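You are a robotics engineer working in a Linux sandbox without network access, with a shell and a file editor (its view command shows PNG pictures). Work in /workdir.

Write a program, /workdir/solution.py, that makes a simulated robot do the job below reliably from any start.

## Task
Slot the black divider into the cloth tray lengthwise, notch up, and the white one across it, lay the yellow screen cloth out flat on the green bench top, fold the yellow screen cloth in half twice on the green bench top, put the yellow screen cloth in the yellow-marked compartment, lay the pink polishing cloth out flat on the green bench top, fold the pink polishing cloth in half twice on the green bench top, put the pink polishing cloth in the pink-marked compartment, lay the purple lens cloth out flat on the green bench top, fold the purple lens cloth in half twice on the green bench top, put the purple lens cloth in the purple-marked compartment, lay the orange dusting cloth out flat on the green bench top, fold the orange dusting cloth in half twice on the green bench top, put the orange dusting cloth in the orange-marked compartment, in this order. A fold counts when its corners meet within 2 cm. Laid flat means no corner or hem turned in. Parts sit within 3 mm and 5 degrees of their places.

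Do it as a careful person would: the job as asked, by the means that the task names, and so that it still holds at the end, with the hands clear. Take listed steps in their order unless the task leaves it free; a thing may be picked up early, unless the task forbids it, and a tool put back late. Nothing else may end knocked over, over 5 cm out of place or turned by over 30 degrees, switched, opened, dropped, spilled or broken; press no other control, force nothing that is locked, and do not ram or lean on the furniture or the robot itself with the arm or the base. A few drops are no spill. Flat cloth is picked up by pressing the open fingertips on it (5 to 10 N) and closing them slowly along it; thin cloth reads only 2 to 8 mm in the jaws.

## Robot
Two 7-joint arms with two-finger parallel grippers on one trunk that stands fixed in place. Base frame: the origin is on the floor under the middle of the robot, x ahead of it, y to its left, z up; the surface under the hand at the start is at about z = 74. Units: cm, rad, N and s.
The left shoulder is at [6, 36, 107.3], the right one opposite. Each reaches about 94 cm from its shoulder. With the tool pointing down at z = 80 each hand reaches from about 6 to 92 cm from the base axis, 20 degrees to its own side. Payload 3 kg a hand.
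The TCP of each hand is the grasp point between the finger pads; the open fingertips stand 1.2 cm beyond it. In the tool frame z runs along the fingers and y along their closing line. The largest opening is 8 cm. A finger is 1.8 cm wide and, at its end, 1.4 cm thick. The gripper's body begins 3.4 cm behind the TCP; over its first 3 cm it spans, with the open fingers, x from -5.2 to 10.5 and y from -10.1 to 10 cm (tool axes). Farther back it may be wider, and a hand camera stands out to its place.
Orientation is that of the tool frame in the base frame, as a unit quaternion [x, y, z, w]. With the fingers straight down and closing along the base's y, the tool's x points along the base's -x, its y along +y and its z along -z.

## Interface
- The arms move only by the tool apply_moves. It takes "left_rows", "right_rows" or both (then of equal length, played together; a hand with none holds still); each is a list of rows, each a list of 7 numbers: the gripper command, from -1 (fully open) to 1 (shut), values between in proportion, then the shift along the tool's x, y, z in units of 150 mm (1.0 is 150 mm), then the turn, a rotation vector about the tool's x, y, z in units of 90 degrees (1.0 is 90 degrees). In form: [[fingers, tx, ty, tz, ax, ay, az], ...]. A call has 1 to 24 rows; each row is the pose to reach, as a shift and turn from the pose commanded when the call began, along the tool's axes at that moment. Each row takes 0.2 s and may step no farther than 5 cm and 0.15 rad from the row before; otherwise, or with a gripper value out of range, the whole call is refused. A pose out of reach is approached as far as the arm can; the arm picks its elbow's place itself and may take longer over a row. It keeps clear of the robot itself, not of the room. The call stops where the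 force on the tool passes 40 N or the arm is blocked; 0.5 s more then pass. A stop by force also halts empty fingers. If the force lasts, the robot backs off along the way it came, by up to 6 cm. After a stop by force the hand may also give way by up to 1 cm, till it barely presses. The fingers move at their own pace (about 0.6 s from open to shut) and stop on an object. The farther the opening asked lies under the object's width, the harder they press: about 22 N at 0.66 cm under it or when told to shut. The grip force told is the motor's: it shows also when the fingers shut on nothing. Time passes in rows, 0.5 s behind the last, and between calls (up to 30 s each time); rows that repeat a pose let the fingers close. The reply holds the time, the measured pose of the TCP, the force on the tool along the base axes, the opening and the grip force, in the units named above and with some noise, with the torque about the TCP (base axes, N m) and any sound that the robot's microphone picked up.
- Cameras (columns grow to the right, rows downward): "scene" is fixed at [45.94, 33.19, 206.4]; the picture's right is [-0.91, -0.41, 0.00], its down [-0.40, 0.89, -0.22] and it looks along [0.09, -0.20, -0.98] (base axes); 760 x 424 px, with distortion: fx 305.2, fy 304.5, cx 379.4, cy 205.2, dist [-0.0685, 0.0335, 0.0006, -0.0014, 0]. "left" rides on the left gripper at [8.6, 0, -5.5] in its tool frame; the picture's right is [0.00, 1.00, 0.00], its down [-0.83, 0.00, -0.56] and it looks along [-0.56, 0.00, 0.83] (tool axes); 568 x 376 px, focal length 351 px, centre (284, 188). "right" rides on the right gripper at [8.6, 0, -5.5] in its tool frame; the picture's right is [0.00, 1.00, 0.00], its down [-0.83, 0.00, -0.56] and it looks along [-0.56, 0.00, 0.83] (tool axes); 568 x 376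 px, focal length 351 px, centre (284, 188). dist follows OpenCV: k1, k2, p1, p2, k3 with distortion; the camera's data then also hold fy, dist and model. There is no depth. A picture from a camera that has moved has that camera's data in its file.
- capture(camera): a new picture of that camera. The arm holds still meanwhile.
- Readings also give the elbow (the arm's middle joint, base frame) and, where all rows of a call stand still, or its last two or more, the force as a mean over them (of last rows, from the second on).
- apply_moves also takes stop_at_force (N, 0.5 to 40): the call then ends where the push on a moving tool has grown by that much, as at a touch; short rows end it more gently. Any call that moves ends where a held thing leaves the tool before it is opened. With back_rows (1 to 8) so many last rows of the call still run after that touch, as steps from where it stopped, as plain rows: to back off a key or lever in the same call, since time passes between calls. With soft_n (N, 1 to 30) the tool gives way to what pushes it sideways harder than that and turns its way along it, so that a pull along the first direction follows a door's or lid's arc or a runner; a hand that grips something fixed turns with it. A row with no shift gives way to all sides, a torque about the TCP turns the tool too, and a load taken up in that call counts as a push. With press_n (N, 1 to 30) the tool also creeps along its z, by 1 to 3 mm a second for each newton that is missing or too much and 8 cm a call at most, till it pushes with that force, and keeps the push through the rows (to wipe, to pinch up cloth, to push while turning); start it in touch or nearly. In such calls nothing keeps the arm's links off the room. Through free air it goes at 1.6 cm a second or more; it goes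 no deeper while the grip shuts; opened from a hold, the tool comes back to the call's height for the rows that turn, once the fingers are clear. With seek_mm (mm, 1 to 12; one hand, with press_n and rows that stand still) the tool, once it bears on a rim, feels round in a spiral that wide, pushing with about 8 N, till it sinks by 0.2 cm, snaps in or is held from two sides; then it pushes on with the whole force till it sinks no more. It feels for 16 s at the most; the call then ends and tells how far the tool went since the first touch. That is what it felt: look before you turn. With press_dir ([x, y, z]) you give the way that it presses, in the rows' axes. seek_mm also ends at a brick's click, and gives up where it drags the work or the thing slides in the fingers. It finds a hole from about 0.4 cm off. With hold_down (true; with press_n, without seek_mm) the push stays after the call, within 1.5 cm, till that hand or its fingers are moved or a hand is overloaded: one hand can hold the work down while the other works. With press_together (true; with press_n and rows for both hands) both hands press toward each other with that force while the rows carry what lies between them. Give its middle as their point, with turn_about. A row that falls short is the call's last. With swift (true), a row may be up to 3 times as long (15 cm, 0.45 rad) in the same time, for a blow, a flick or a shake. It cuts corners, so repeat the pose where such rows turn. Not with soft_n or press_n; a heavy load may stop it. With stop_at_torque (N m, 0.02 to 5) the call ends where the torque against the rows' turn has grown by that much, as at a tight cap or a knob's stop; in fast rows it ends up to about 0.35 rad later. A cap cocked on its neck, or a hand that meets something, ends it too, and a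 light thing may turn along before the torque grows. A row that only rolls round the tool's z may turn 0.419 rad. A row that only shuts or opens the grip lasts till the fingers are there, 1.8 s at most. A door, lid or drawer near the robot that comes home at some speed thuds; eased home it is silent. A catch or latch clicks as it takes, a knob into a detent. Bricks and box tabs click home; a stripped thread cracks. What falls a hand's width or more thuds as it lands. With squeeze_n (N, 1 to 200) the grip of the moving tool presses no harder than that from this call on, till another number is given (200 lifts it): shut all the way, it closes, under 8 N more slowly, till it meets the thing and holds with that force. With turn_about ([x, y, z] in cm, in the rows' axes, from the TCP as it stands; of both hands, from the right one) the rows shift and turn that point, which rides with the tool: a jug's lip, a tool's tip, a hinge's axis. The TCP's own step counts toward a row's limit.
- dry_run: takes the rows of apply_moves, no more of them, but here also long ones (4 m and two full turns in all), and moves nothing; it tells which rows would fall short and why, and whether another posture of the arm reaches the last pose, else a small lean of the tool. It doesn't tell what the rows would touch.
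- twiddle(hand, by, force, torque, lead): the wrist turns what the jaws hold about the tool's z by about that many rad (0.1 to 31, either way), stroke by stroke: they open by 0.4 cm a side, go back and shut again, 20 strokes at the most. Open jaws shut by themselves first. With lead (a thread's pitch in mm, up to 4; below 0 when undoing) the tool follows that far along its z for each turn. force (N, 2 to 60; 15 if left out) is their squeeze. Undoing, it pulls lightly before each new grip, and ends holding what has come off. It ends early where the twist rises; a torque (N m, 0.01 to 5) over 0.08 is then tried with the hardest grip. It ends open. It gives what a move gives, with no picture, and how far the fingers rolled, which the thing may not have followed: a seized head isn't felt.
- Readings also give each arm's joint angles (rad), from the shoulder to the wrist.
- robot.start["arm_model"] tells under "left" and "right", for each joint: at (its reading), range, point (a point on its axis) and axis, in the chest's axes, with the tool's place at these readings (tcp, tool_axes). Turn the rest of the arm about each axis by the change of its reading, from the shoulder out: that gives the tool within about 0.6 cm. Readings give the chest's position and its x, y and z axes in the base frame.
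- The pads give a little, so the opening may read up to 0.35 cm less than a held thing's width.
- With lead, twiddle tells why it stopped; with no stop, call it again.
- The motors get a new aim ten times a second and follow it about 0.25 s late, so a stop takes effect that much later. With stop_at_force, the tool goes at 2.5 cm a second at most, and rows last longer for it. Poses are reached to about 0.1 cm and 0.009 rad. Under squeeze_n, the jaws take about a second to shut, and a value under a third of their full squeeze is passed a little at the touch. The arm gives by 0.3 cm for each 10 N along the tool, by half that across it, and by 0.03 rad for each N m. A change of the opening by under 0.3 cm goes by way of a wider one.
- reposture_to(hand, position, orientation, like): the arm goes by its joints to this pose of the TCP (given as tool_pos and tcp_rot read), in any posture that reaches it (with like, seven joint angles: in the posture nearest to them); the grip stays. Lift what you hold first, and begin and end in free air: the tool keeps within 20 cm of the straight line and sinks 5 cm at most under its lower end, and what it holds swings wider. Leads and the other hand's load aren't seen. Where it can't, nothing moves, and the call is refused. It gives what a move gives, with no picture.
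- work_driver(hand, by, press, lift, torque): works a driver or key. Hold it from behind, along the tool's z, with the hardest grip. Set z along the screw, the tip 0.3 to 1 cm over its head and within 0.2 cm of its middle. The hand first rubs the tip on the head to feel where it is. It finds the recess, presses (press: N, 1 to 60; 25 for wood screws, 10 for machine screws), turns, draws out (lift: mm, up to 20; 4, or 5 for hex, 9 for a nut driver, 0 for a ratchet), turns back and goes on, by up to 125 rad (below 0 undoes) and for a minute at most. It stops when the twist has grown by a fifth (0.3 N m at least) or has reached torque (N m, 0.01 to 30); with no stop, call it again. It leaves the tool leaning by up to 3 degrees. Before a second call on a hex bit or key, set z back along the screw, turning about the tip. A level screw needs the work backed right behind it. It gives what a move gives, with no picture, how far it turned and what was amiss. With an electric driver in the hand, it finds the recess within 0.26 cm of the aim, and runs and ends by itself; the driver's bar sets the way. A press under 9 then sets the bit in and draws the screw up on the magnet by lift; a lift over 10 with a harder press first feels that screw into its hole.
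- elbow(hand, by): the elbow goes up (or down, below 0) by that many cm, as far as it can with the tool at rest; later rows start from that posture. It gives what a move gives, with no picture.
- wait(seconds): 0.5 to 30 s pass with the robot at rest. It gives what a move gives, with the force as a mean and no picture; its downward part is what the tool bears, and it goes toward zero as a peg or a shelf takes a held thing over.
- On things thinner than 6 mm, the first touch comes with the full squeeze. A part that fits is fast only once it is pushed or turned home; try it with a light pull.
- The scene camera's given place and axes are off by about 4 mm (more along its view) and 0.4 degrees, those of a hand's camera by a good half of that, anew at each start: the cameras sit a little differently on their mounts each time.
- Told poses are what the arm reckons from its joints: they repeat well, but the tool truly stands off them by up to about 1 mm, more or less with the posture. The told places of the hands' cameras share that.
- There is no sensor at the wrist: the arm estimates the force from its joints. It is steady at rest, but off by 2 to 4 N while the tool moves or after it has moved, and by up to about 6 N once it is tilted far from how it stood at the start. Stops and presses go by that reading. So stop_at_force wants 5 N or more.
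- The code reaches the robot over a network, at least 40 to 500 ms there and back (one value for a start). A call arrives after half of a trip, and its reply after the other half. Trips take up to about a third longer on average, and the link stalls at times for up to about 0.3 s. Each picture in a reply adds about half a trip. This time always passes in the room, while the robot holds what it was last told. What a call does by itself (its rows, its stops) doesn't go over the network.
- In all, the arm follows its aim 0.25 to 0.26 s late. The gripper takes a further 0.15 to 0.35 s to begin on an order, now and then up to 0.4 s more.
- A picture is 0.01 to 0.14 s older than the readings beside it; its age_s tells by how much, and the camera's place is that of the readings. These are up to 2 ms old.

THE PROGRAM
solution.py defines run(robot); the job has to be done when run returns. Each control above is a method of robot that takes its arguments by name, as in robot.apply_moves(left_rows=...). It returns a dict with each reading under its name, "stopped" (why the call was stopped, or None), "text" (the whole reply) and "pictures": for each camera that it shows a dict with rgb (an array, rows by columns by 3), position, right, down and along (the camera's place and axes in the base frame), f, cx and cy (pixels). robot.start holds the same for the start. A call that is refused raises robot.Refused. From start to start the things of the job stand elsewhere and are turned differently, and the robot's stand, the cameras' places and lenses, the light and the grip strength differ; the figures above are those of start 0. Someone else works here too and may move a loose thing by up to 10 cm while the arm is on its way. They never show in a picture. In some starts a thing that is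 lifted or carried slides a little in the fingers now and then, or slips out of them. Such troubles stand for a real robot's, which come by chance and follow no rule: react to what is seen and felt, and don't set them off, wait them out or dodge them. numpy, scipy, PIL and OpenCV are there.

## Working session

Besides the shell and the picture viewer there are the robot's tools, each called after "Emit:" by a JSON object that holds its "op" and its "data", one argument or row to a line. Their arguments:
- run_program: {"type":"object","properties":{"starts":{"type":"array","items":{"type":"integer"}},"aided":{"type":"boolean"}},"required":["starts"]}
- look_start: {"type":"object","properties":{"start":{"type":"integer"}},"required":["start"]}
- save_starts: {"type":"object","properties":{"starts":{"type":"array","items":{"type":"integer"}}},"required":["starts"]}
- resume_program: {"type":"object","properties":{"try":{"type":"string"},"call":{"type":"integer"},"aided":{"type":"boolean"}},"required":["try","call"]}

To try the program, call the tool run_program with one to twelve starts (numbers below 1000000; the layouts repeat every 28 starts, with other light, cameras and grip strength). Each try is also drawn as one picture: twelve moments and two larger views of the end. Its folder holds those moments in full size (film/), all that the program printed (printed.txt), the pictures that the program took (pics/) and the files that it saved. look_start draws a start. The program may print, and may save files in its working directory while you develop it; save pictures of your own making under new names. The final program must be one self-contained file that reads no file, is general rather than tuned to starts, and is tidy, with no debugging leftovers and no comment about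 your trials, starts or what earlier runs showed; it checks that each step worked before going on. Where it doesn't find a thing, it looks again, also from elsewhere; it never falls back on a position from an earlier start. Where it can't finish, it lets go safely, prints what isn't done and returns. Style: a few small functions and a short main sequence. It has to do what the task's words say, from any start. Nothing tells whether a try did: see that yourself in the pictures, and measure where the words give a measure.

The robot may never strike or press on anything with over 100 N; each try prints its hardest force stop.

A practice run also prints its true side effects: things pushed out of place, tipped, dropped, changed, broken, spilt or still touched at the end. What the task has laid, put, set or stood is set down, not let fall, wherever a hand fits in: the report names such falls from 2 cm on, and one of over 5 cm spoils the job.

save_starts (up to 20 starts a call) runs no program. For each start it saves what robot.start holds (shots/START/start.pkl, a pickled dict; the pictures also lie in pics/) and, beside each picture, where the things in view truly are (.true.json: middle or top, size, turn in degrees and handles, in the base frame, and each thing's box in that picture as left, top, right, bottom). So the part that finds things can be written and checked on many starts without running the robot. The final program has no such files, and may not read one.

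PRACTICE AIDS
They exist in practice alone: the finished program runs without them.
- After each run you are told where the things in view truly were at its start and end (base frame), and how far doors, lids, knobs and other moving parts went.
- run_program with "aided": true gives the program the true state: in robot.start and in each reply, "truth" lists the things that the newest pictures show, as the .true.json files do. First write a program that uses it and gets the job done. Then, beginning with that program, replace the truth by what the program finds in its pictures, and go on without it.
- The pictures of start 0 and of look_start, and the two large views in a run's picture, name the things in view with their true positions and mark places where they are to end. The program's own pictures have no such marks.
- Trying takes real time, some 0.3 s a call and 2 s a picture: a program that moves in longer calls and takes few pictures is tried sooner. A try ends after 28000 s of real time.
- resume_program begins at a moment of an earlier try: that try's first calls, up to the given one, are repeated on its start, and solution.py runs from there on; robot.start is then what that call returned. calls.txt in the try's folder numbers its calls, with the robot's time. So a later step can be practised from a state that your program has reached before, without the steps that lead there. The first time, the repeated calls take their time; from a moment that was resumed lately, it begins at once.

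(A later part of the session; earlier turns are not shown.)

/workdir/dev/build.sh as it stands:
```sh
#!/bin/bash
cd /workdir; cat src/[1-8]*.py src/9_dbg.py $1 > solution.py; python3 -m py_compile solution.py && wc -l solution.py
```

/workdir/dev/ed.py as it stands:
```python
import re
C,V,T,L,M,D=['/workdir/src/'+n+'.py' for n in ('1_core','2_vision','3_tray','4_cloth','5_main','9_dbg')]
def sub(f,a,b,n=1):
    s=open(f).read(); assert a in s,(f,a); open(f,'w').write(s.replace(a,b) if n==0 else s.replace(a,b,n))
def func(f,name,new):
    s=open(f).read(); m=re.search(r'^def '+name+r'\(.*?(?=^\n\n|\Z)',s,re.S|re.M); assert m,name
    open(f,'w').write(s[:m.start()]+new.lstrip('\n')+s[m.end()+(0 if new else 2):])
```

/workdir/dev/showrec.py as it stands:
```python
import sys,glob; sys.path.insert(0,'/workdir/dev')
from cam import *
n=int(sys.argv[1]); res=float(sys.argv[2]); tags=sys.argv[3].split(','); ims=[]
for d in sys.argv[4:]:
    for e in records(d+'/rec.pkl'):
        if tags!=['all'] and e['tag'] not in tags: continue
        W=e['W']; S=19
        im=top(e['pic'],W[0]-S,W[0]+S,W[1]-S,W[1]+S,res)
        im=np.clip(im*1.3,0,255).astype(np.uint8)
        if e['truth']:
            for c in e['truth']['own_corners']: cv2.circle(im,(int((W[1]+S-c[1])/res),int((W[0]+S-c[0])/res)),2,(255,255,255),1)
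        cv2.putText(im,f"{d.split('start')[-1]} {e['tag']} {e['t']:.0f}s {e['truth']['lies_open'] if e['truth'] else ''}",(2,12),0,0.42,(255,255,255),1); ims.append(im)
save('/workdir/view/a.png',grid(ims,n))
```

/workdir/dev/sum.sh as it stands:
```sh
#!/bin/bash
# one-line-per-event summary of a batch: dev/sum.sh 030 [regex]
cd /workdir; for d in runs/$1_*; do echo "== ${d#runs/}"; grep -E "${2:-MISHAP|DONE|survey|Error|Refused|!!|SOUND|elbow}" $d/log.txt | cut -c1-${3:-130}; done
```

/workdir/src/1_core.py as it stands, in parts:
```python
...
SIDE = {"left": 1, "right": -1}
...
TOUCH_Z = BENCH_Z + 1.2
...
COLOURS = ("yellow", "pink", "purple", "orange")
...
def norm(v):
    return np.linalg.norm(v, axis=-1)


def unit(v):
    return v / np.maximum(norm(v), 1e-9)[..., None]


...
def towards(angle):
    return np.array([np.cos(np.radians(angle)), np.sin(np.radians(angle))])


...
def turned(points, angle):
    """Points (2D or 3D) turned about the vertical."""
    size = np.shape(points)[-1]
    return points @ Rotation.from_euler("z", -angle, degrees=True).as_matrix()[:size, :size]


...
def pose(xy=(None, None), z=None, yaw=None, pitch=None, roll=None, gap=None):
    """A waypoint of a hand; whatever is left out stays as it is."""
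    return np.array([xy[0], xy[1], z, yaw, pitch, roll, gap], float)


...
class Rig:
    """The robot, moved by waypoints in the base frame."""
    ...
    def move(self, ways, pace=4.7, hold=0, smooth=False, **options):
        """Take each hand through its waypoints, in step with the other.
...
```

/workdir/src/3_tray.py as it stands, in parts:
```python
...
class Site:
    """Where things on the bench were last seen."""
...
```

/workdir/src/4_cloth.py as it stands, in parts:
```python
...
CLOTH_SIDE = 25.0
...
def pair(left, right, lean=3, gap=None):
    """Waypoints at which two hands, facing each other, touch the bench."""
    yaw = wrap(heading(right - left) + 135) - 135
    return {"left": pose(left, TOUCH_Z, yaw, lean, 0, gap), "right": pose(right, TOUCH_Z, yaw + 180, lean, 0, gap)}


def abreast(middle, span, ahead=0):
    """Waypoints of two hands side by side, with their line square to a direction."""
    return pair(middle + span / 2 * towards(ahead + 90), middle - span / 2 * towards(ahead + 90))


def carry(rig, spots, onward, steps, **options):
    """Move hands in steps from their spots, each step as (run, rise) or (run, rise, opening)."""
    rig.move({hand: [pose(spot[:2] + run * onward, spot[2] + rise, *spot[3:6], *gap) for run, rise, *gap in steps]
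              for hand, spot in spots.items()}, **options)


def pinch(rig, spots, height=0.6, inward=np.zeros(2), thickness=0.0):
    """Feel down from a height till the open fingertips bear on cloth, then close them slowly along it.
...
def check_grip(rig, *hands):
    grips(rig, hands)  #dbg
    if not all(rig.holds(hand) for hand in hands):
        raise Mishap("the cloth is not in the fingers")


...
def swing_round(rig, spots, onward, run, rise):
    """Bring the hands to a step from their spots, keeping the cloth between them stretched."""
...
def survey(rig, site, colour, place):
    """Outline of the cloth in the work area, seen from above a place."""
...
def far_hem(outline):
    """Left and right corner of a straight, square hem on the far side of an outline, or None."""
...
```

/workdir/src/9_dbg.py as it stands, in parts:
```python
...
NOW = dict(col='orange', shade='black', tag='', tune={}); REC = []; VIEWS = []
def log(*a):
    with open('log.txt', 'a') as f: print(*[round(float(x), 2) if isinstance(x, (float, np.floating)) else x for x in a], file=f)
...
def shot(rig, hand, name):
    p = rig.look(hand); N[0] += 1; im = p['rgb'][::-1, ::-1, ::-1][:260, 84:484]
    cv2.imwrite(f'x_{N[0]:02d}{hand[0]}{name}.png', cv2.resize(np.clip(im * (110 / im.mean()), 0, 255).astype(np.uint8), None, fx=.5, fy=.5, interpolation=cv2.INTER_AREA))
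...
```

Emit:
{"op": "run_program", "data": {
  "starts": [32,38,57,61,68,50],
  "aided": true
}}

```text
start 32: the program ran to its end; ended at 111 s after 57 calls; force stops 0; side effects: none; picture: runs/031_start32/film.png
truly, at the start (base frame, cm): black divider middle [68.6, 5.7, 76.5], turned -80.0 degrees; white divider middle [73.8, 6.6, 76.5], turned -80.0 degrees; yellow screen cloth middle [35.2, 27.4, 75.7], its own corners [[38.9, 26.5, 74.1], [34.3, 35.1, 74.1], [31.3, 21.8, 74.6], [36.6, 16.1, 74.2]], 22% lying open; green bench top top [63.0, 2.5, 74.0], turned 90.0 degrees; yellow-marked compartment top [36.3, -22.8, 74.4], turned -90.0 degrees; pink polishing cloth middle [37.8, 51.6, 75.8], its own corners [[39.9, 44.9, 74.1], [32.3, 53.0, 74.1], [33.4, 63.5, 74.1], [42.4, 48.2, 74.2]], 38% lying open; pink-marked compartment top [53.7, -22.8, 74.4], turned -90.0 degrees; purple lens cloth middle [59.2, 52.7, 75.5], its own corners [[61.9, 57.5, 74.1], [56.0, 63.1, 74.1], [49.4, 58.6, 75.8], [58.7, 49.1, 74.1]], 38% lying open; purple-marked compartment top [36.3, -39.2, 74.4], turned -90.0 degrees; orange dusting cloth middle [64.5, 19.1, 77.4], its own corners [[62.5, 12.9, 74.9], [57.1, 19.4, 74.1], [61.9, 18.4, 78.7], [74.6, 16.9, 77.0]], 23% lying open; orange-marked compartment top [53.7, -39.2, 74.4], turned -90.0 degrees; divider stand middle [71.2, 6.1, 75.0], turned -80.0 degrees; cloth tray middle [45.0, -31.0, 76.0], turned -90.0 degrees
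truly, at the end (base frame, cm): black divider middle [52.0, 13.1, 76.1], turned -180.0 degrees; white divider middle [73.7, 6.6, 76.5], turned -80.0 degrees; yellow screen cloth middle [35.2, 27.4, 75.7], its own corners [[38.9, 26.5, 74.1], [34.3, 35.1, 74.1], [31.3, 21.8, 74.6], [36.6, 16.1, 74.2]], 22% lying open; green bench top top [63.0, 2.5, 74.0], turned 90.0 degrees; yellow-marked compartment top [36.3, -22.8, 74.4], turned -90.0 degrees; pink polishing cloth middle [37.8, 51.6, 75.8], its own corners [[39.9, 44.9, 74.1], [32.3, 53.0, 74.1], [33.4, 63.5, 74.1], [42.4, 48.2, 74.2]], 38% lying open; pink-marked compartment top [53.7, -22.8, 74.4], turned -90.0 degrees; purple lens cloth middle [59.2, 52.7, 75.5], its own corners [[61.9, 57.5, 74.1], [56.0, 63.1, 74.1], [49.4, 58.6, 75.8], [58.7, 49.1, 74.1]], 38% lying open; purple-marked compartment top [36.3, -39.2, 74.4], turned -90.0 degrees; orange dusting cloth middle [84.4, 34.6, 75.9], its own corners [[80.6, 34.4, 74.7], [80.5, 34.2, 75.0], [78.6, 32.6, 74.1], [91.2, 39.1, 74.1]], 23% lying open; orange-marked compartment top [53.7, -39.2, 74.4], turned -90.0 degrees; black lead middle [56.9, -71.7, 74.3]; black test plug middle [68.4, -67.7, 74.5], turned -90.0 degrees; black test plug middle [68.4, -75.7, 74.5], turned -90.0 degrees; cloth tray middle [45.0, -31.0, 76.0], turned -90.0 degrees; red lead middle [56.9, -87.7, 74.3]
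Stopped because the black divider was not found. Not done: the black divider, the white divider, the yellow cloth

start 38: the program ran to its end; ended at 226 s after 166 calls; force stops 0; side effects: none; picture: runs/031_start38/film.png
truly, at the start (base frame, cm): black divider middle [67.7, 8.5, 76.5], turned -83.0 degrees; white divider middle [72.8, 9.2, 76.5], turned -83.0 degrees; yellow screen cloth middle [35.2, 32.4, 75.7], its own corners [[38.9, 31.5, 74.1], [34.3, 40.1, 74.1], [31.3, 26.8, 74.6], [36.6, 21.1, 74.2]], 22% lying open; green bench top top [63.0, 7.5, 74.0], turned 90.0 degrees; yellow-marked compartment top [36.3, -17.8, 74.4], turned -90.0 degrees; pink polishing cloth middle [37.8, 56.6, 75.8], its own corners [[39.9, 49.9, 74.1], [32.3, 58.0, 74.1], [33.5, 68.5, 74.1], [43.0, 52.8, 74.1]], 38% lying open; pink-marked compartment top [53.7, -17.8, 74.4], turned -90.0 degrees; purple lens cloth middle [58.4, 54.9, 75.7], its own corners [[60.9, 58.4, 74.1], [54.4, 65.1, 74.1], [45.5, 55.2, 75.2], [59.2, 46.2, 74.1]], 41% lying open; purple-marked compartment top [36.3, -34.2, 74.4], turned -90.0 degrees; orange dusting cloth middle [67.4, 31.3, 76.4], its own corners [[68.2, 23.8, 75.1], [60.9, 30.4, 74.1], [58.3, 36.5, 74.8], [76.1, 33.9, 74.1]], 32% lying open; orange-marked compartment top [53.7, -34.2, 74.4], turned -90.0 degrees; divider stand middle [70.2, 8.8, 75.0], turned -83.0 degrees; cloth tray middle [45.0, -26.0, 76.0], turned -90.0 degrees
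truly, at the end (base frame, cm): black divider middle [46.4, -25.3, 76.1], turned 0.0 degrees; white divider middle [46.4, -26.1, 77.9], turned -90.0 degrees; yellow screen cloth middle [35.2, 32.4, 75.7], its own corners [[38.9, 31.5, 74.1], [34.3, 40.1, 74.1], [31.3, 26.8, 74.6], [36.6, 21.1, 74.2]], 22% lying open; green bench top top [63.0, 7.5, 74.0], turned 90.0 degrees; yellow-marked compartment top [37.6, -17.2, 74.4], turned -90.0 degrees; pink polishing cloth middle [37.8, 56.6, 75.8], its own corners [[39.9, 49.9, 74.1], [32.3, 58.0, 74.1], [33.5, 68.5, 74.1], [43.0, 52.8, 74.1]], 38% lying open; pink-marked compartment top [55.0, -17.1, 74.4], turned -90.0 degrees; purple lens cloth middle [58.4, 54.9, 75.7], its own corners [[60.9, 58.4, 74.1], [54.4, 65.1, 74.1], [45.5, 55.2, 75.2], [59.2, 46.2, 74.1]], 41% lying open; purple-marked compartment top [37.7, -33.6, 74.4], turned -90.0 degrees; orange dusting cloth middle [83.1, 37.6, 76.0], its own corners [[85.4, 36.3, 75.1], [80.5, 38.6, 75.7], [74.6, 35.8, 74.4], [78.8, 40.7, 74.1]], 25% lying open; orange-marked compartment top [55.1, -33.5, 74.4], turned -90.0 degrees; black lead middle [56.9, -66.7, 74.3]; black test plug middle [68.4, -62.7, 74.5], turned -90.0 degrees; black test plug middle [68.4, -70.7, 74.5], turned -90.0 degrees; red lead middle [56.9, -82.7, 74.3]; red test plug middle [68.4, -78.7, 74.5], turned -90.0 degrees
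Stopped because the white divider was not found. Not done: the white divider, the yellow cloth

start 57: the program ran to its end; ended at 462 s after 173 calls; force stops 0; side effects: none; picture: runs/031_start57/film.png
truly, at the start (base frame, cm): black divider middle [68.5, -10.6, 76.5], turned -100.0 degrees; white divider middle [73.6, -11.5, 76.5], turned -100.0 degrees; yellow screen cloth middle [35.2, 27.4, 75.7], its own corners [[38.9, 26.5, 74.1], [34.3, 35.1, 74.1], [31.3, 21.8, 74.6], [36.6, 16.1, 74.2]], 22% lying open; green bench top top [63.0, 2.5, 74.0], turned 90.0 degrees; yellow-marked compartment top [36.3, -22.8, 74.4], turned -90.0 degrees; pink polishing cloth middle [37.8, 51.6, 75.8], its own corners [[39.9, 44.9, 74.1], [32.3, 53.0, 74.1], [33.4, 63.5, 74.1], [42.4, 48.2, 74.2]], 38% lying open; pink-marked compartment top [53.7, -22.8, 74.4], turned -90.0 degrees; purple lens cloth middle [60.5, 53.3, 75.7], its own corners [[62.2, 56.0, 74.1], [56.0, 61.4, 74.3], [48.4, 55.0, 74.1], [61.6, 44.3, 74.1]], 38% lying open; purple-marked compartment top [36.3, -39.2, 74.4], turned -90.0 degrees; orange dusting cloth middle [62.9, 28.5, 75.9], its own corners [[59.0, 22.3, 74.1], [55.3, 27.8, 74.1], [54.7, 37.2, 74.4], [73.9, 32.8, 74.1]], 37% lying open; orange-marked compartment top [53.7, -39.2, 74.4], turned -90.0 degrees; cloth tray middle [45.0, -31.0, 76.0], turned -90.0 degrees; divider stand middle [71.0, -11.0, 75.0], turned -100.0 degrees; black test plug middle [68.4, -67.7, 74.5], turned -90.0 degrees
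truly, at the end (base frame, cm): black divider middle [45.0, -31.0, 76.1], turned -180.0 degrees; white divider middle [44.9, -31.0, 76.1], turned -90.0 degrees; yellow screen cloth middle [49.4, 7.0, 74.1], its own corners [[61.4, 19.8, 74.1], [42.5, 19.4, 74.3], [42.5, -5.8, 74.4], [61.5, -5.5, 74.1]], 91% lying open; green bench top top [63.0, 2.5, 74.0], turned 90.0 degrees; yellow-marked compartment top [36.3, -22.8, 74.4], turned -90.0 degrees; pink polishing cloth middle [37.8, 51.6, 75.8], its own corners [[39.9, 44.9, 74.1], [32.3, 53.0, 74.1], [33.4, 63.5, 74.1], [42.4, 48.2, 74.2]], 38% lying open; pink-marked compartment top [53.7, -22.8, 74.4], turned -90.0 degrees; purple lens cloth middle [60.5, 53.3, 75.7], its own corners [[62.2, 56.0, 74.1], [56.0, 61.4, 74.3], [48.4, 55.0, 74.1], [61.6, 44.3, 74.1]], 38% lying open; purple-marked compartment top [36.3, -39.2, 74.4], turned -90.0 degrees; orange dusting cloth middle [81.2, 35.7, 76.2], its own corners [[77.4, 36.0, 74.1], [73.1, 35.7, 74.1], [80.4, 36.5, 74.1], [87.1, 32.7, 74.1]], 21% lying open; orange-marked compartment top [53.7, -39.2, 74.4], turned -90.0 degrees; black lead middle [56.9, -71.7, 74.3]; black test plug middle [68.4, -67.7, 74.5], turned -90.0 degrees; black test plug middle [68.4, -75.7, 74.5], turned -90.0 degrees; cloth tray middle [45.0, -31.0, 76.0], turned -90.0 degrees; red lead middle [56.9, -87.7, 74.3]
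Stopped because the cloth does not lie flat. Not done: the yellow cloth

start 61: the program ran to its end; ended at 544 s after 205 calls; force stops 0; side effects: none; picture: runs/031_start61/film.png
truly, at the start (base frame, cm): black divider middle [69.4, -4.3, 76.5], turned -103.0 degrees; white divider middle [74.4, -5.5, 76.5], turned -103.0 degrees; yellow screen cloth middle [35.2, 27.4, 75.7], its own corners [[38.9, 26.5, 74.1], [34.3, 35.1, 74.1], [31.3, 21.8, 74.6], [36.6, 16.1, 74.2]], 22% lying open; green bench top top [63.0, 2.5, 74.0], turned 90.0 degrees; yellow-marked compartment top [36.3, -22.8, 74.4], turned -90.0 degrees; pink polishing cloth middle [37.8, 51.6, 75.8], its own corners [[39.9, 44.9, 74.1], [32.3, 53.0, 74.1], [33.4, 63.5, 74.1], [42.4, 48.2, 74.2]], 38% lying open; pink-marked compartment top [53.7, -22.8, 74.4], turned -90.0 degrees; purple lens cloth middle [52.4, 43.6, 75.6], its own corners [[55.1, 48.5, 74.1], [48.2, 53.1, 74.1], [39.7, 45.4, 75.0], [52.1, 38.1, 74.1]], 40% lying open; purple-marked compartment top [36.3, -39.2, 74.4], turned -90.0 degrees; orange dusting cloth middle [66.5, 27.7, 75.6], its own corners [[64.0, 20.5, 75.3], [59.5, 25.8, 74.1], [61.6, 40.3, 74.2], [78.2, 27.8, 74.1]], 41% lying open; orange-marked compartment top [53.7, -39.2, 74.4], turned -90.0 degrees; cloth tray middle [45.0, -31.0, 76.0], turned -90.0 degrees; divider stand middle [71.9, -4.9, 75.0], turned -103.0 degrees; black test plug middle [68.4, -67.7, 74.5], turned -90.0 degrees; black lead middle [56.9, -71.7, 74.3]
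truly, at the end (base frame, cm): black divider middle [45.0, -30.8, 76.1], turned -180.0 degrees; white divider middle [45.0, -30.8, 76.1], turned -90.0 degrees; yellow screen cloth middle [48.9, 11.6, 74.6], its own corners [[56.4, 26.1, 74.2], [49.0, 15.7, 74.1], [41.0, -4.9, 74.2], [58.1, 13.7, 74.1]], 45% lying open; green bench top top [63.0, 2.5, 74.0], turned 90.0 degrees; yellow-marked compartment top [36.3, -22.7, 74.4], turned -90.0 degrees; pink polishing cloth middle [37.8, 51.6, 75.8], its own corners [[39.9, 44.9, 74.1], [32.3, 53.0, 74.1], [33.4, 63.5, 74.1], [42.4, 48.2, 74.2]], 38% lying open; pink-marked compartment top [53.7, -22.7, 74.4], turned -90.0 degrees; purple lens cloth middle [52.4, 43.6, 75.6], its own corners [[55.1, 48.5, 74.1], [48.2, 53.1, 74.1], [39.7, 45.4, 75.0], [52.1, 38.1, 74.1]], 40% lying open; purple-marked compartment top [36.3, -39.1, 74.4], turned -90.0 degrees; orange dusting cloth middle [81.0, 34.0, 76.0], its own corners [[81.1, 28.5, 74.1], [75.0, 31.3, 74.2], [75.0, 36.9, 74.1], [86.3, 34.8, 74.1]], 19% lying open; orange-marked compartment top [53.7, -39.1, 74.4], turned -90.0 degrees; black lead middle [56.9, -71.7, 74.3]; black test plug middle [68.4, -67.7, 74.5], turned -90.0 degrees; black test plug middle [68.4, -75.7, 74.5], turned -90.0 degrees; cloth tray middle [45.0, -30.9, 76.0], turned -90.0 degrees; red lead middle [56.9, -87.7, 74.3]
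Stopped because the cloth does not lie flat. Not done: the yellow cloth

start 68: the program ran to its end; ended at 111 s after 57 calls; force stops 0; side effects: none; picture: runs/031_start68/film.png
truly, at the start (base frame, cm): black divider middle [68.8, -0.4, 76.5], turned -89.0 degrees; white divider middle [74.0, -0.3, 76.5], turned -89.0 degrees; yellow screen cloth middle [35.2, 27.4, 75.7], its own corners [[38.9, 26.5, 74.1], [34.3, 35.1, 74.1], [31.3, 21.8, 74.6], [36.6, 16.1, 74.2]], 22% lying open; green bench top top [63.0, 2.5, 74.0], turned 90.0 degrees; yellow-marked compartment top [36.3, -22.8, 74.4], turned -90.0 degrees; pink polishing cloth middle [37.8, 51.6, 75.8], its own corners [[39.9, 44.9, 74.1], [32.3, 53.0, 74.1], [33.4, 63.5, 74.1], [42.4, 48.2, 74.2]], 38% lying open; pink-marked compartment top [53.7, -22.8, 74.4], turned -90.0 degrees; purple lens cloth middle [63.2, 50.4, 75.3], its own corners [[65.5, 53.7, 74.1], [60.1, 61.3, 74.1], [49.9, 46.6, 74.1], [62.9, 42.6, 74.1]], 43% lying open; purple-marked compartment top [36.3, -39.2, 74.4], turned -90.0 degrees; orange dusting cloth middle [66.4, 24.8, 75.4], its own corners [[63.5, 17.2, 74.4], [58.8, 23.2, 74.1], [59.0, 36.1, 74.6], [78.7, 28.7, 74.2]], 43% lying open; orange-marked compartment top [53.7, -39.2, 74.4], turned -90.0 degrees; cloth tray middle [45.0, -31.0, 76.0], turned -90.0 degrees; divider stand middle [71.4, -0.4, 75.0], turned -89.0 degrees
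truly, at the end (base frame, cm): black divider middle [52.2, 12.9, 75.7], turned -180.0 degrees; white divider middle [73.9, -0.4, 76.5], turned -89.0 degrees; yellow screen cloth middle [35.2, 27.4, 75.7], its own corners [[38.9, 26.5, 74.1], [34.3, 35.1, 74.1], [31.3, 21.8, 74.6], [36.6, 16.1, 74.2]], 22% lying open; green bench top top [63.0, 2.5, 74.0], turned 90.0 degrees; yellow-marked compartment top [36.3, -22.8, 74.4], turned -90.0 degrees; pink polishing cloth middle [37.8, 51.6, 75.8], its own corners [[39.9, 44.9, 74.1], [32.3, 53.0, 74.1], [33.4, 63.5, 74.1], [42.4, 48.2, 74.2]], 38% lying open; pink-marked compartment top [53.7, -22.8, 74.4], turned -90.0 degrees; purple lens cloth middle [63.2, 50.4, 75.3], its own corners [[65.5, 53.7, 74.1], [60.1, 61.3, 74.1], [49.9, 46.6, 74.1], [62.9, 42.6, 74.1]], 43% lying open; purple-marked compartment top [36.3, -39.2, 74.4], turned -90.0 degrees; orange dusting cloth middle [80.7, 33.3, 75.8], its own corners [[75.3, 29.3, 74.1], [72.5, 32.3, 74.1], [77.4, 33.4, 74.1], [86.4, 32.4, 74.1]], 21% lying open; orange-marked compartment top [53.7, -39.2, 74.4], turned -90.0 degrees; black lead middle [56.9, -71.7, 74.3]; black test plug middle [68.4, -67.7, 74.5], turned -90.0 degrees; black test plug middle [68.4, -75.7, 74.5], turned -90.0 degrees; cloth tray middle [45.0, -31.0, 76.0], turned -90.0 degrees; red lead middle [56.9, -87.7, 74.3]
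Stopped because the black divider was not found. Not done: the black divider, the white divider, the yellow cloth

start 50: the program ran to its end; ended at 439 s after 181 calls; force stops 0; side effects: none; picture: runs/031_start50/film.png
truly, at the start (base frame, cm): black divider middle [69.1, -6.8, 76.5], turned -100.0 degrees; white divider middle [74.2, -7.7, 76.5], turned -100.0 degrees; yellow screen cloth middle [35.2, 27.4, 75.7], its own corners [[38.9, 26.5, 74.1], [34.3, 35.1, 74.1], [31.3, 21.8, 74.6], [36.6, 16.1, 74.2]], 22% lying open; green bench top top [63.0, 2.5, 74.0], turned 90.0 degrees; yellow-marked compartment top [36.3, -22.8, 74.4], turned -90.0 degrees; pink polishing cloth middle [37.8, 51.6, 75.8], its own corners [[39.9, 44.9, 74.1], [32.3, 53.0, 74.1], [33.4, 63.5, 74.1], [42.4, 48.2, 74.2]], 38% lying open; pink-marked compartment top [53.7, -22.8, 74.4], turned -90.0 degrees; purple lens cloth middle [60.9, 49.3, 75.3], its own corners [[62.4, 53.9, 74.1], [57.9, 59.3, 74.1], [47.7, 52.9, 74.8], [59.2, 43.7, 74.1]], 42% lying open; purple-marked compartment top [36.3, -39.2, 74.4], turned -90.0 degrees; orange dusting cloth middle [66.6, 24.5, 75.9], its own corners [[62.3, 18.2, 75.2], [57.8, 25.1, 74.1], [61.3, 23.1, 77.9], [78.6, 26.3, 74.1]], 26% lying open; orange-marked compartment top [53.7, -39.2, 74.4], turned -90.0 degrees; cloth tray middle [45.0, -31.0, 76.0], turned -90.0 degrees; divider stand middle [71.6, -7.3, 75.0], turned -100.0 degrees
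truly, at the end (base frame, cm): black divider middle [45.1, -30.8, 76.1], turned 180.0 degrees; white divider middle [45.1, -30.8, 76.1], turned -90.0 degrees; yellow screen cloth middle [49.0, 11.1, 74.9], its own corners [[39.9, -4.0, 75.0], [52.8, 11.2, 74.1], [46.3, 26.7, 75.4], [55.8, 10.3, 74.1]], 40% lying open; green bench top top [63.0, 2.5, 74.0], turned 90.0 degrees; yellow-marked compartment top [36.4, -22.6, 74.4], turned -90.0 degrees; pink polishing cloth middle [37.8, 51.6, 75.8], its own corners [[39.9, 44.9, 74.1], [32.3, 53.0, 74.1], [33.4, 63.5, 74.1], [42.4, 48.2, 74.2]], 38% lying open; pink-marked compartment top [53.8, -22.6, 74.4], turned -90.0 degrees; purple lens cloth middle [60.9, 49.3, 75.3], its own corners [[62.4, 53.9, 74.1], [57.9, 59.3, 74.1], [47.7, 52.9, 74.8], [59.2, 43.7, 74.1]], 42% lying open; purple-marked compartment top [36.3, -39.0, 74.4], turned -90.0 degrees; orange dusting cloth middle [82.0, 35.6, 76.2], its own corners [[78.3, 30.7, 75.6], [74.0, 30.4, 74.2], [76.9, 34.7, 74.9], [87.1, 34.0, 74.3]], 20% lying open; orange-marked compartment top [53.7, -39.0, 74.4], turned -90.0 degrees; black lead middle [56.9, -71.7, 74.3]; black test plug middle [68.4, -67.7, 74.5], turned -90.0 degrees; black test plug middle [68.4, -75.7, 74.5], turned -90.0 degrees; cloth tray middle [45.1, -30.8, 76.0], turned -90.0 degrees; red lead middle [56.9, -87.7, 74.3]
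Stopped because the cloth does not lie flat. Not done: the yellow cloth
```

```bash
cd /workdir; bash dev/sum.sh 031 'MISHAP|DONE y|survey|Error|Refused|!!|SOUND|shape|stayed'; grep -h elbow runs/031_start32/log.txt | cut -c1-120; python3 dev/showrec.py 8 0.25 all runs/031_*
```

```text
== 031_start32
MISHAP 81.3 ('black',) the black divider did not go home
MISHAP 106.7 ('black',) the black divider was not found
== 031_start38
MISHAP 108.6 ('black',) the black divider was not found
MISHAP 206.1 ('white',) the white divider did not go home
MISHAP 221.1 ('white',) the white divider was not found
== 031_start50
 survey yellow lay t 217.7 area 383 (0.63, 76.4) [ 6.1 18.3 22.5 22.7 24.1 35.1]
 survey yellow lay t 255.0 area 498 (0.8, 76.4) [15.1 18.9 24.  24.7 27.3 31.7]
 survey yellow lay t 290.9 area 605 (0.96, 76.5) [22.7 23.3 23.9 24.9 31.7 35. ]
  shape [24.05 25.   25.39 24.33] blunt 1.40 ragged 1.21
 survey yellow lay t 325.4 area 551 (0.89, 75.1) [18.7 18.7 24.5 25.1 30.6 31.5]
MISHAP 325.4 ('yellow',) the cloth does not lie flat
 survey yellow lay t 435.0 area 231 (0.4, 77.5) [ 3.1 16.9 19.  20.  21.4 31.4]
MISHAP 435.0 ('yellow',) the cloth does not lie flat
== 031_start57
 survey yellow lay t 208.8 area 317 (0.53, 76.3) [11.4 13.3 18.2 23.2 24.7 32.2]
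MISHAP 229.9 ('yellow',) the cloth is not in the fingers
 survey yellow lay t 338.2 area 375 (0.62, 77.2) [10.9 14.7 22.8 23.9 25.1 32.4]
 survey yellow lay t 375.7 area 539 (0.87, 75.5) [18.2 18.6 24.6 25.1 30.9 31. ]
 survey yellow lay t 417.0 area 538 (0.88, 76.6) [18.8 20.5 24.5 25.3 30.8 32.5]
 survey yellow lay t 458.0 area 559 (0.91, 74.6) [18.9 19.  25.2 25.3 31.3 31.8]
MISHAP 458.0 ('yellow',) the cloth does not lie flat
== 031_start61
MISHAP 126.7 ('white',) the white divider did not go home
 survey yellow lay t 306.5 area 336 (0.58, 77.0) [ 8.7 16.9 21.2 23.6 24.4 33.5]
 survey yellow lay t 340.3 area 511 (0.85, 76.4) [18.4 20.5 23.5 24.6 29.3 32.4]
 survey yellow lay t 378.4 area 533 (0.89, 75.0) [18.8 19.1 24.4 25.2 30.6 31.8]
 survey yellow lay t 416.4 area 538 (0.92, 75.5) [19.  19.2 25.  25.2 31.  32.1]
MISHAP 416.4 ('yellow',) the cloth does not lie flat
 survey yellow lay t 539.3 area 262 (0.45, 76.5) [ 9.3 12.5 12.8 22.1 25.3 34.6]
MISHAP 539.3 ('yellow',) the cloth does not lie flat
== 031_start68
MISHAP 80.0 ('black',) the black divider did not go home
MISHAP 106.8 ('black',) the black divider was not found
   elbow 12.2 1.8 left [0.737, 0.401, 0.698] [1.281, 0.321, 0.033] 0.05 None
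```

View /workdir/view/a.png

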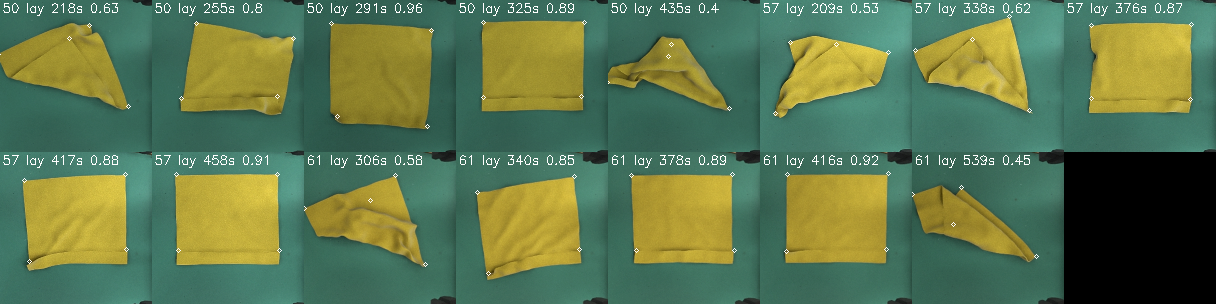

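```bash
cd /workdir
for s in 32 68 38 61; do echo == $s; grep -E "calib|elbow|divider|took|lifted|marks|tray|over|dipped|level|down|pressed|MISHAP|bars" runs/031_start$s/log.txt | grep -v "bars.*array" | cut -c1-150 | awk 'NR>1' | head -$([ $s = 38 ] && echo 22 || ([ $s = 61 ] && echo 26 || echo 14)); done
```

```text
== 32
calib right 12 [ 0.2  -0.16 -0.02 -0.02 -0.27  0.01] rms 0.07 tray [ 45.   -30.94]
   elbow 12.2 1.8 left [0.737, 0.401, 0.698] [1.281, 0.321, 0.033] 0.05 None
calib left 12 [ 0.04 -0.15  0.04 -0.17  0.14 -0.05] rms 0.09 tray [ 45.17 -30.81]
divider black right [68.59  5.67] 99.36 [ 0.02 -0.02]
  took 0.36
    lifted 73.6 [69.24  1.71 85.03] F [ 1.1  0.  -0.7] ([68.6, 5.7, 84.5], -81.0, 0) [45.0, -31.0]
   marks {'yellow': array([ 36.2 , -22.74]), 'pink': array([ 53.63, -22.72])}
  tray [ 44.93 -30.95] 0.07
    over 79.2 [ 40.56 -30.99  82.66] F [0.7 0.4 1.1] ([44.5, -31.0, 81.8], -180.0, 3) [45.0, -31.0]
    down 81.3 [ 40.5  -30.92  80.08] F [-0.1 -0.6  0.1] ([44.5, -30.9, 79.4], -180.0, 1) [45.0, -31.0]
MISHAP 81.3 ('black',) the black divider did not go home
   bars black []
   bars black []
   bars black []
== 68
calib right 12 [ 0.06 -0.02 -0.07  0.03  0.09 -0.  ] rms 0.06 tray [ 44.96 -31.02]
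   elbow 14.1 2.1 left [0.665, 0.415, 0.791] [1.29, 0.318, 0.026] 0.05 None
calib left 12 [ 0.31  0.06 -0.01  0.03 -0.09 -0.02] rms 0.07 tray [ 44.84 -31.01]
divider black right [68.75 -0.45] 91.1 [ 0.05 -0.05]
  took 0.36
    lifted 71.7 [68.77 -4.51 84.87] F [ 0.7 -0.8 -0.5] ([68.7, -0.5, 84.4], -89.0, 0) [45.0, -31.0]
   marks {'yellow': array([ 36.28, -22.87]), 'orange': array([ 53.63, -39.2 ])}
  tray [ 44.95 -31.04] 0.05
    over 77.7 [ 40.72 -30.98  82.77] F [-0.3  1.3  1.7] ([44.7, -31.0, 82.0], 180.0, 3) [45.0, -31.0]
    down 80.0 [ 40.57 -31.07  80.04] F [ 0.   0.9 -0.1] ([44.6, -31.1, 79.5], -180.0, 1) [45.0, -31.0]
MISHAP 80.0 ('black',) the black divider did not go home
   bars black []
   bars black []
   bars black []
== 38
calib right 12 [-0.08 -0.06 -0.16  0.08  0.16  0.  ] rms 0.11 tray [ 44.92 -25.99]
   elbow 12.6 2.2 left [0.48, 0.311, 0.881] [1.21, 0.211, 0.044] 0.05 None
calib left 12 [ 0.04 -0.    0.07 -0.07 -0.12  0.02] rms 0.07 tray [ 44.9  -26.01]
MISHAP 108.6 ('black',) the black divider was not found
   elbow 116.8 1.9 right [0.14, 0.122, 0.641] [0.656, 0.103, 0.103] 0.04 None
   elbow 133.2 2.7 right [0.232, -0.398, -0.744] [-0.452, -0.293, -0.103] 0.05 None
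divider black left [67.26 12.65] 95.86 [-0.04  0.07]
  took 2.01
    lifted 159.0 [66.78 16.69 85.04] F [-0.1  1.8 -3.1] ([67.2, 12.3, 82.6], -84.0, 22) None
   marks {'pink': array([ 53.61, -17.79])}
  tray [ 44.86 -25.85] -0.02
    over 164.8 [ 40.24 -26.03  82.82] F [-5.5  1.2  1.5] ([45.5, -26.0, 81.8], 0.0, 17) [45.0, -26.0]
    dipped 166.6 [ 40.47 -25.93  80.03] F [-7.3  0.6  2.5] ([45.8, -26.0, 79.7], 0.0, 10) [45.6, -26.0]
    level 168.2 [ 41.16 -25.65  78.98] F [-1.8 -0.1 -0.8] ([46.5, -25.7, 79.0], -1.0, 7) [46.4, -26.0]
    down 170.6 [ 41.01 -25.92  76.69] F [1.4 1.1 2.4] ([46.3, -25.9, 77.0], 0.0, 3) [46.4, -26.0]
    pressed True 0.01 175.5 [ 40.92 -25.85  79.01] F [-0.4  1.5 -0.6] ([46.3, -25.9, 76.1], 0.0, 0) [46.4, -26.0]
   elbow 181.1 2.2 right [-0.049, 0.143, 0.838] [0.74, 0.101, 0.012] 0.07 None
divider white right [53.85  7.74] 118.84 [-0.02  0.51]
  took 0.36
    lifted 193.1 [55.83  4.21 84.99] F [ 0.7 -1.2 -1.8] ([53.9, 7.7, 85.1], -62.0, 3) [46.4, -26.0]
   marks {'orange': array([ 54.86, -34.08])}
   marks {'yellow': array([ 37.78, -18.  ]), 'pink': array([ 54.96, -17.99])}
== 61
calib right 12 [ 0.03  0.04 -0.    0.18 -0.01  0.  ] rms 0.05 tray [ 44.97 -30.86]
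   elbow 15.5 2.3 left [0.654, 0.414, 0.803] [1.283, 0.311, 0.033] 0.03 None
calib left 12 [ 0.16 -0.11 -0.1  -0.24 -0.01 -0.03] rms 0.11 tray [ 45.   -30.88]
divider black right [69.17 -4.17] 76.95 [-0.07 -0.25]
  took 0.36
    lifted 78.6 [68.19 -8.11 84.97] F [0.4 0.5 0.2] ([69.1, -4.3, 84.5], -103.0, 0) [45.0, -31.0]
   marks {'yellow': array([ 36.25, -22.69]), 'orange': array([ 53.71, -39.07])}
  tray [ 44.98 -30.88] 0.12
    over 85.6 [ 40.73 -30.85  82.74] F [-1.8  1.   1.6] ([44.7, -30.9, 82.1], 180.0, 3) [45.0, -31.0]
    dipped 87.6 [ 40.58 -30.85  80.06] F [-2.2  1.8  5.8] ([44.5, -30.9, 79.5], 180.0, 1) [45.0, -31.0]
    level 89.5 [ 41.02 -30.96  79.03] F [-0.2  1.5  1.5] ([45.0, -31.0, 78.6], -180.0, 1) [45.0, -31.0]
    down 92.6 [ 41.01 -30.9   76.56] F [0.6 0.8 1.2] ([45.0, -30.9, 76.1], -180.0, 0) [45.0, -31.0]
    pressed True 0.07 98.2 [ 40.98 -30.88  79.07] F [ 0.8 -0.2  2.4] ([45.0, -30.9, 76.1], -180.0, 0) [45.0, -31.0]
   elbow 102.9 2.0 right [-0.099, 0.014, 0.611] [-0.099, 0.012, 0.611] 0.05 None
divider white right [74.21 -5.37] 76.81 [-0.13 -0.02]
  took 0.36
    lifted 117.1 [73.23 -9.25 84.95] F [-1.   1.9  0.6] ([74.2, -5.5, 84.4], -104.0, 0) [45.0, -31.0]
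   marks {'yellow': array([ 36.23, -22.69])}
  tray [ 44.98 -30.88] 0.12
    over 124.2 [ 45.15 -35.19  82.8 ] F [-2.1  0.8  2.5] ([45.1, -31.3, 82.1], -90.0, 4) [45.0, -31.0]
    down 126.7 [ 44.89 -35.35  79.97] F [-1.2  0.2  4.2] ([44.9, -31.4, 79.4], -90.0, 1) [45.0, -31.0]
MISHAP 126.7 ('white',) the white divider did not go home
divider white right [47.59 16.94] 89.92 [-0.04 -0.51]
  took 0.34
    lifted 163.4 [47.51 12.98 85.  ] F [ 0.2 -0.5  0. ] ([47.6, 17.0, 83.7], -90.0, 0) None
   marks {'yellow': array([ 36.23, -22.69]), 'orange': array([ 53.66, -39.07])}
```

```bash
cd /workdir; ls runs/031_start38/pics | grep png | head -40 | tr '\n' ' '; sed -n '12,26p' runs/031_start38/trace.txt | sed -E 's/q\[[^]]*\]//g' | cut -c1-200; sed -n '5,22p' runs/031_start38/log.txt | cut -c1-140
```

```text
000_left.png 000_right.png 000_scene.png 002_right.png 004_right.png 007_right.png 009_right.png 013_left.png 015_left.png 018_left.png 020_right.png 023_right.png 025_right.png 027_right.png 030_left.png 042_right.png 044_right.png 046_right.png 048_right.png 051_right.png 053_right.png 055_right.png 058_left.png 060_left.png 062_left.png 065_left.png 067_left.png 069_left.png 072_left.png 074_left.png 076_left.png 078_left.png 081_left.png 083_left.png 085_left.png 087_left.png 090_left.png 092_left.png 094_left.png 097_left.png 32.8 l [ 52.92  40.65 118.78 -10.12 -25.06  -0.01   8.01] F[-0.4  1.8  0. ]  r [ 43.88 -60.08 105.97  59.9    0.24  -0.27   8.01] F[ 0.2 -0.6 -0.7]  {} 
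35.9 l [65.1  35.64 76.71 -0.12  0.34  0.23  5.51] F[ 0.3  1.  -0.4]  {} 
39.9 l [65.1  35.59 75.77 -0.11 -0.    0.34  5.51] F[0.  1.6 0.5]  {'stop_at_force': 5} stopped in row 17 (left hand): the force on the tool changed by as much as was asked; the commanded pose now lie
50.3 l [65.02 35.76 75.93  0.11 -0.11 -0.23  0.36] F[0.4 5.2 6.7]  {} 
52.9 l [ 62.45  32.26 106.68   0.11   0.11  -0.34   0.31] F[-1.3  1.5 -1.2]  {} 
55.9 l [79.83 39.16 79.14 -0.23  0.11  0.11  0.31] F[-1.   0.3 -0.2]  {} 
59.1 l [ 72.02  39.09 101.83  -0.11  -0.     0.11   7.97] F[-1.3  1.4 -0.8]  {} 
63.3 r [ 50.26   2.47 109.08  17.38   2.41  -0.14   8.01] F[ 1.2 -1.6 -0.7]  l [ 43.89  37.89 106.12 -59.84  -0.16   0.04   7.97] F[-0.9  1.  -0.6]  {} 
65.4 r [57.74  7.21 99.85  6.77  0.24  0.22  8.01] F[ 0.  -0.5 -0.5]  {} 
66.4 r [ 56.47   6.3  100.03   6.77   1.7   -0.33   8.01] F[ 0.8 -0.6  0. ]  {} 
67.4 r [ 55.13   7.23 100.57   4.92   4.04   0.52   8.01] F[ 0.1  0.2 -0.2]  {} 
68.4 r [ 53.75   6.55 100.79   5.97   5.97   0.03   8.01] F[ 0.1  0.1 -0.8]  {} 
70.8 r [ 54.76 -21.49 112.89   7.5   -9.18   0.26   8.01] F[ 0.2 -1.1 -0.3]  l [ 43.96  38.05 105.97 -59.84  -0.16   0.04   7.97] F[ 0.   1.2 -0.6]  {} 
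73.0 r [58.12  5.66 99.39  6.42 -0.16 -0.79  8.01] F[ 0.6 -0.5 -0.5]  {} 
77.5 l [ 53.29  15.24 112.48 -10.84  -8.04  -0.3    7.97] F[-0.3  1.8 -0.8]  r [ 44.11 -60.01 105.67  59.85   0.3   -0.17   8.01] F[ 0.  -1.6 -0.2]  {} 
MOUNT {'left': [0.036, -0.002, 0.071, -0.069, -0.12, 0.016], 'right': [-0.083, -0.063, -0.156, 0.083, 0.157, 0.004]}
   bars black [(array([67.62,  8.33]), 96.27022171020508, 22.66303235797488)]
   bars black [(array([67.73,  8.23]), 95.79214811325073, 21.15903966237056)]
   notch 55.16 0.48 0.32
   bars white [(array([72.74,  9.25]), 96.95064163208008, 31.880424579620446)]
   bars white [(array([72.81,  9.16]), 97.02511072158813, 31.422155707652685)]
   notch 118.89 0.4 0.0
   pinch 50.3 0.14 [75.77] [(6.7, 0.36)]
   grips 0.31 [ 4.7 -3.8  0.3]
   bars black [(array([67.57,  8.24]), 96.6174259185791, 21.434743646854173)]
   bars black [(array([67.66,  7.56]), 96.69273042678833, 21.77901340341076)]
   notch 5.13 7.36 1.91
   bars black [(array([67.71,  8.39]), 95.1618595123291, 21.47578513148741)]
   notch 30.07 0.04 3.94
   bars black [(array([67.64,  8.17]), 96.11463975906372, 21.3886130383841)]
   notch 4.85 7.68 -1.97
   bars black [(array([67.89,  6.89]), 96.48217678070068, 23.934917937127622)]
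   bars black [(array([67.62,  9.12]), 95.66173219680786, 24.26855893543803)]
```

```bash
cd /workdir; sed -n '23,60p' runs/031_start38/log.txt | cut -c1-100 | grep -v bars | head -30 | tr '\n' '|'; P=runs/031_start38/pics; python3 - <<'E'
import cv2,numpy as np
P='/workdir/runs/031_start38/pics/'
def g(n): 
    im=cv2.imread(P+n+'.png'); return np.clip(im*(110/im.mean()),0,255).astype(np.uint8)
a=np.hstack([g('023_right'),g('044_right')]); b=np.hstack([g('007_right'),g('097_left')])
cv2.imwrite('/workdir/view/a.png',np.vstack([a,b]))
E
```

```text
   notch 35.85 0.44 3.46|   notch 4.77 7.44 0.44|   notch 14.5 0.04 3.94|   notch 59.17 0.16 3.88|   notch 7.21 7.96 1.32|   notch 24.9 0.04 3.94|   notch 46.11 0.08 3.92|   notch 50.05 0.16 3.88|   notch 46.56 0.04 3.94|   notch 53.67 0.12 3.9|   notch 11.69 0.08 3.92|   notch 4.2 6.52 -1.31|   notch 3.79 7.68 0.19|MISHAP 108.6 ('black',) the black divider was not found|   elbow 116.8 1.9 right [0.14, 0.122, 0.641] [0.656, 0.103, 0.103] 0.04 None|   notch 3.69 7.68 -0.64|   notch 6.23 7.8 -1.09|   notch 3.17 7.24 -0.08|
```

View /workdir/view/a.png

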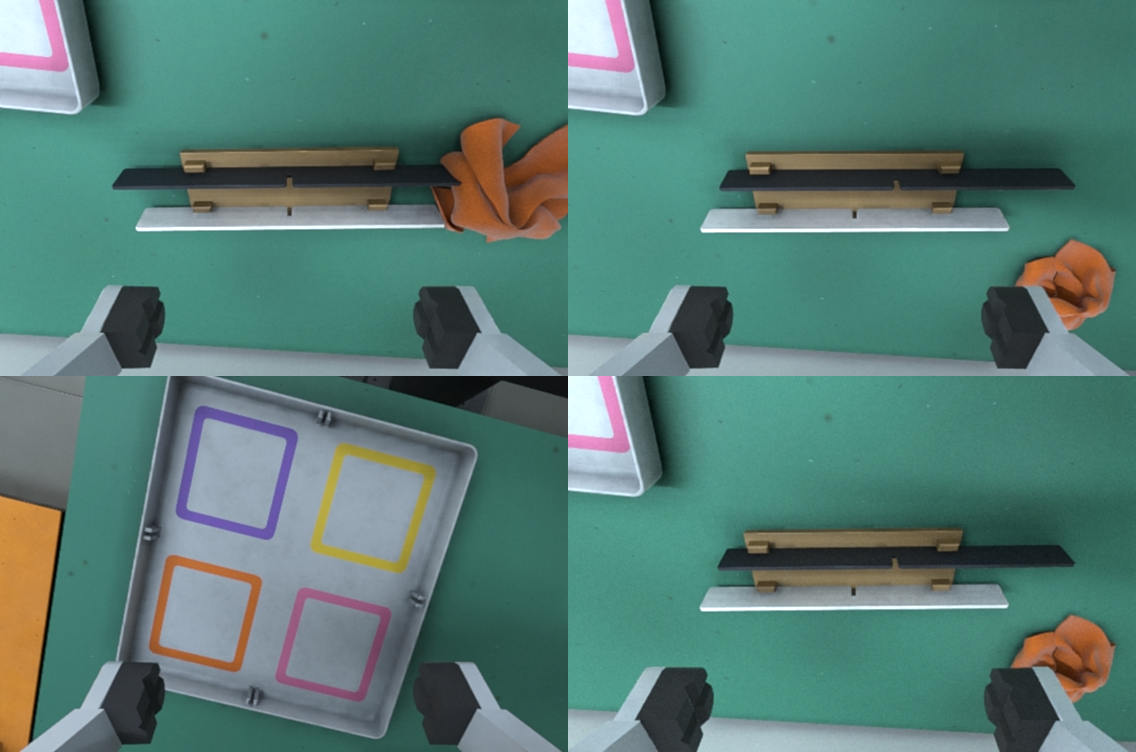

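```bash
cd /workdir
grep MOUNT runs/031_start57/log.txt; tail -5 runs/031_start57/calls.txt | cut -c1-100
cat > dev/m2.py <<'E'
def relay(rig, site, left, right, depth, gap, kind, h):
    along = unit(right - left); inward = turned(along, -90)
    spots = pair(left + 1.6 * along + depth * inward, right - 1.6 * along + depth * inward, gap=gap)
    if depth < gap / 2: pinch(rig, spots, 0.8, inward, thickness=0.15)
    else: pinch(rig, spots)
    carry(rig, spots, inward, [(1.5, 3)], pace=1.5)
    check_grip(rig, *SIDE)
    carry(rig, spots, inward, [(7, CLOTH_SIDE + 3)], pace=3.5)
    spots, onward = abreast(site.work - [7, 0], norm(right - left) - 3.2, 0), -towards(0)
    swing_round(rig, spots, onward, -23, 27)
    carry(rig, spots, onward, [(-22.5, 22), (-17.5, 17), (-3.5, max(2.8, h + 1)), (0, max(h, .6))], pace=2.5)
    shot(rig, 'left', 'a')
    if kind == 'wide':
        carry(rig, spots, onward, [(0, h, 1), (0, h, 2), (0.5, h, 3), (1, h, 4), (1.5, h), (2, h)], pace=1.2)
    else:
        carry(rig, spots, onward, [(0, h, kind), (0, h), (1.5, h)], pace=.6)
    shot(rig, 'left', 'b')
    carry(rig, spots, onward, [(3.5, h)], pace=.8); shot(rig, 'left', 'c')
    carry(rig, spots, onward, [(6.5, h), (6.5, h), (6.5, 6)], pace=1.2)
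def run(robot):
    rig = Rig(robot); NOW['col'] = 'yellow'
    site = Site(dict(zip(COLOURS, np.array([45, -31]) + np.array([[-8.7, 8.2], [8.7, 8.2], [-8.7, -8.2], [8.7, -8.2]]))))
    try:
        o = survey(rig, site, 'yellow', site.work)
        for v in [(2.0, 3.2, 'wide', .7), (2.8, 4, 1.0, .7), (2.8, 4, 'wide', .25), (1.2, 4, 'wide', .5), (2.8, 4, .6, 3), (2.0, 3.2, 1.0, .4)]:
            log('VARIANT', v)
            try: relay(rig, site, *far_hem(o), *v)
            except Mishap as m:
                log('MISHAP', m); rig.move({h: [pose(z=TOUCH_Z + 1), pose(gap=4), pose()] for h in SIDE})
            o = survey(rig, site, 'yellow', site.work)
    except Exception: log(traceback.format_exc())
E
bash dev/build.sh dev/m2.py
```

```text
MOUNT {'left': [-0.117, 0.039, 0.052, -0.169, 0.196, -0.032], 'right': [-0.017, 0.028, -0.062, 0.098, -0.296, 0.011]}
169 453.2 s apply_moves
170 456.0 s apply_moves
171 458.0 s reposture_to
172 458.3 s capture
173 462.1 s apply_moves
1113 solution.py
```

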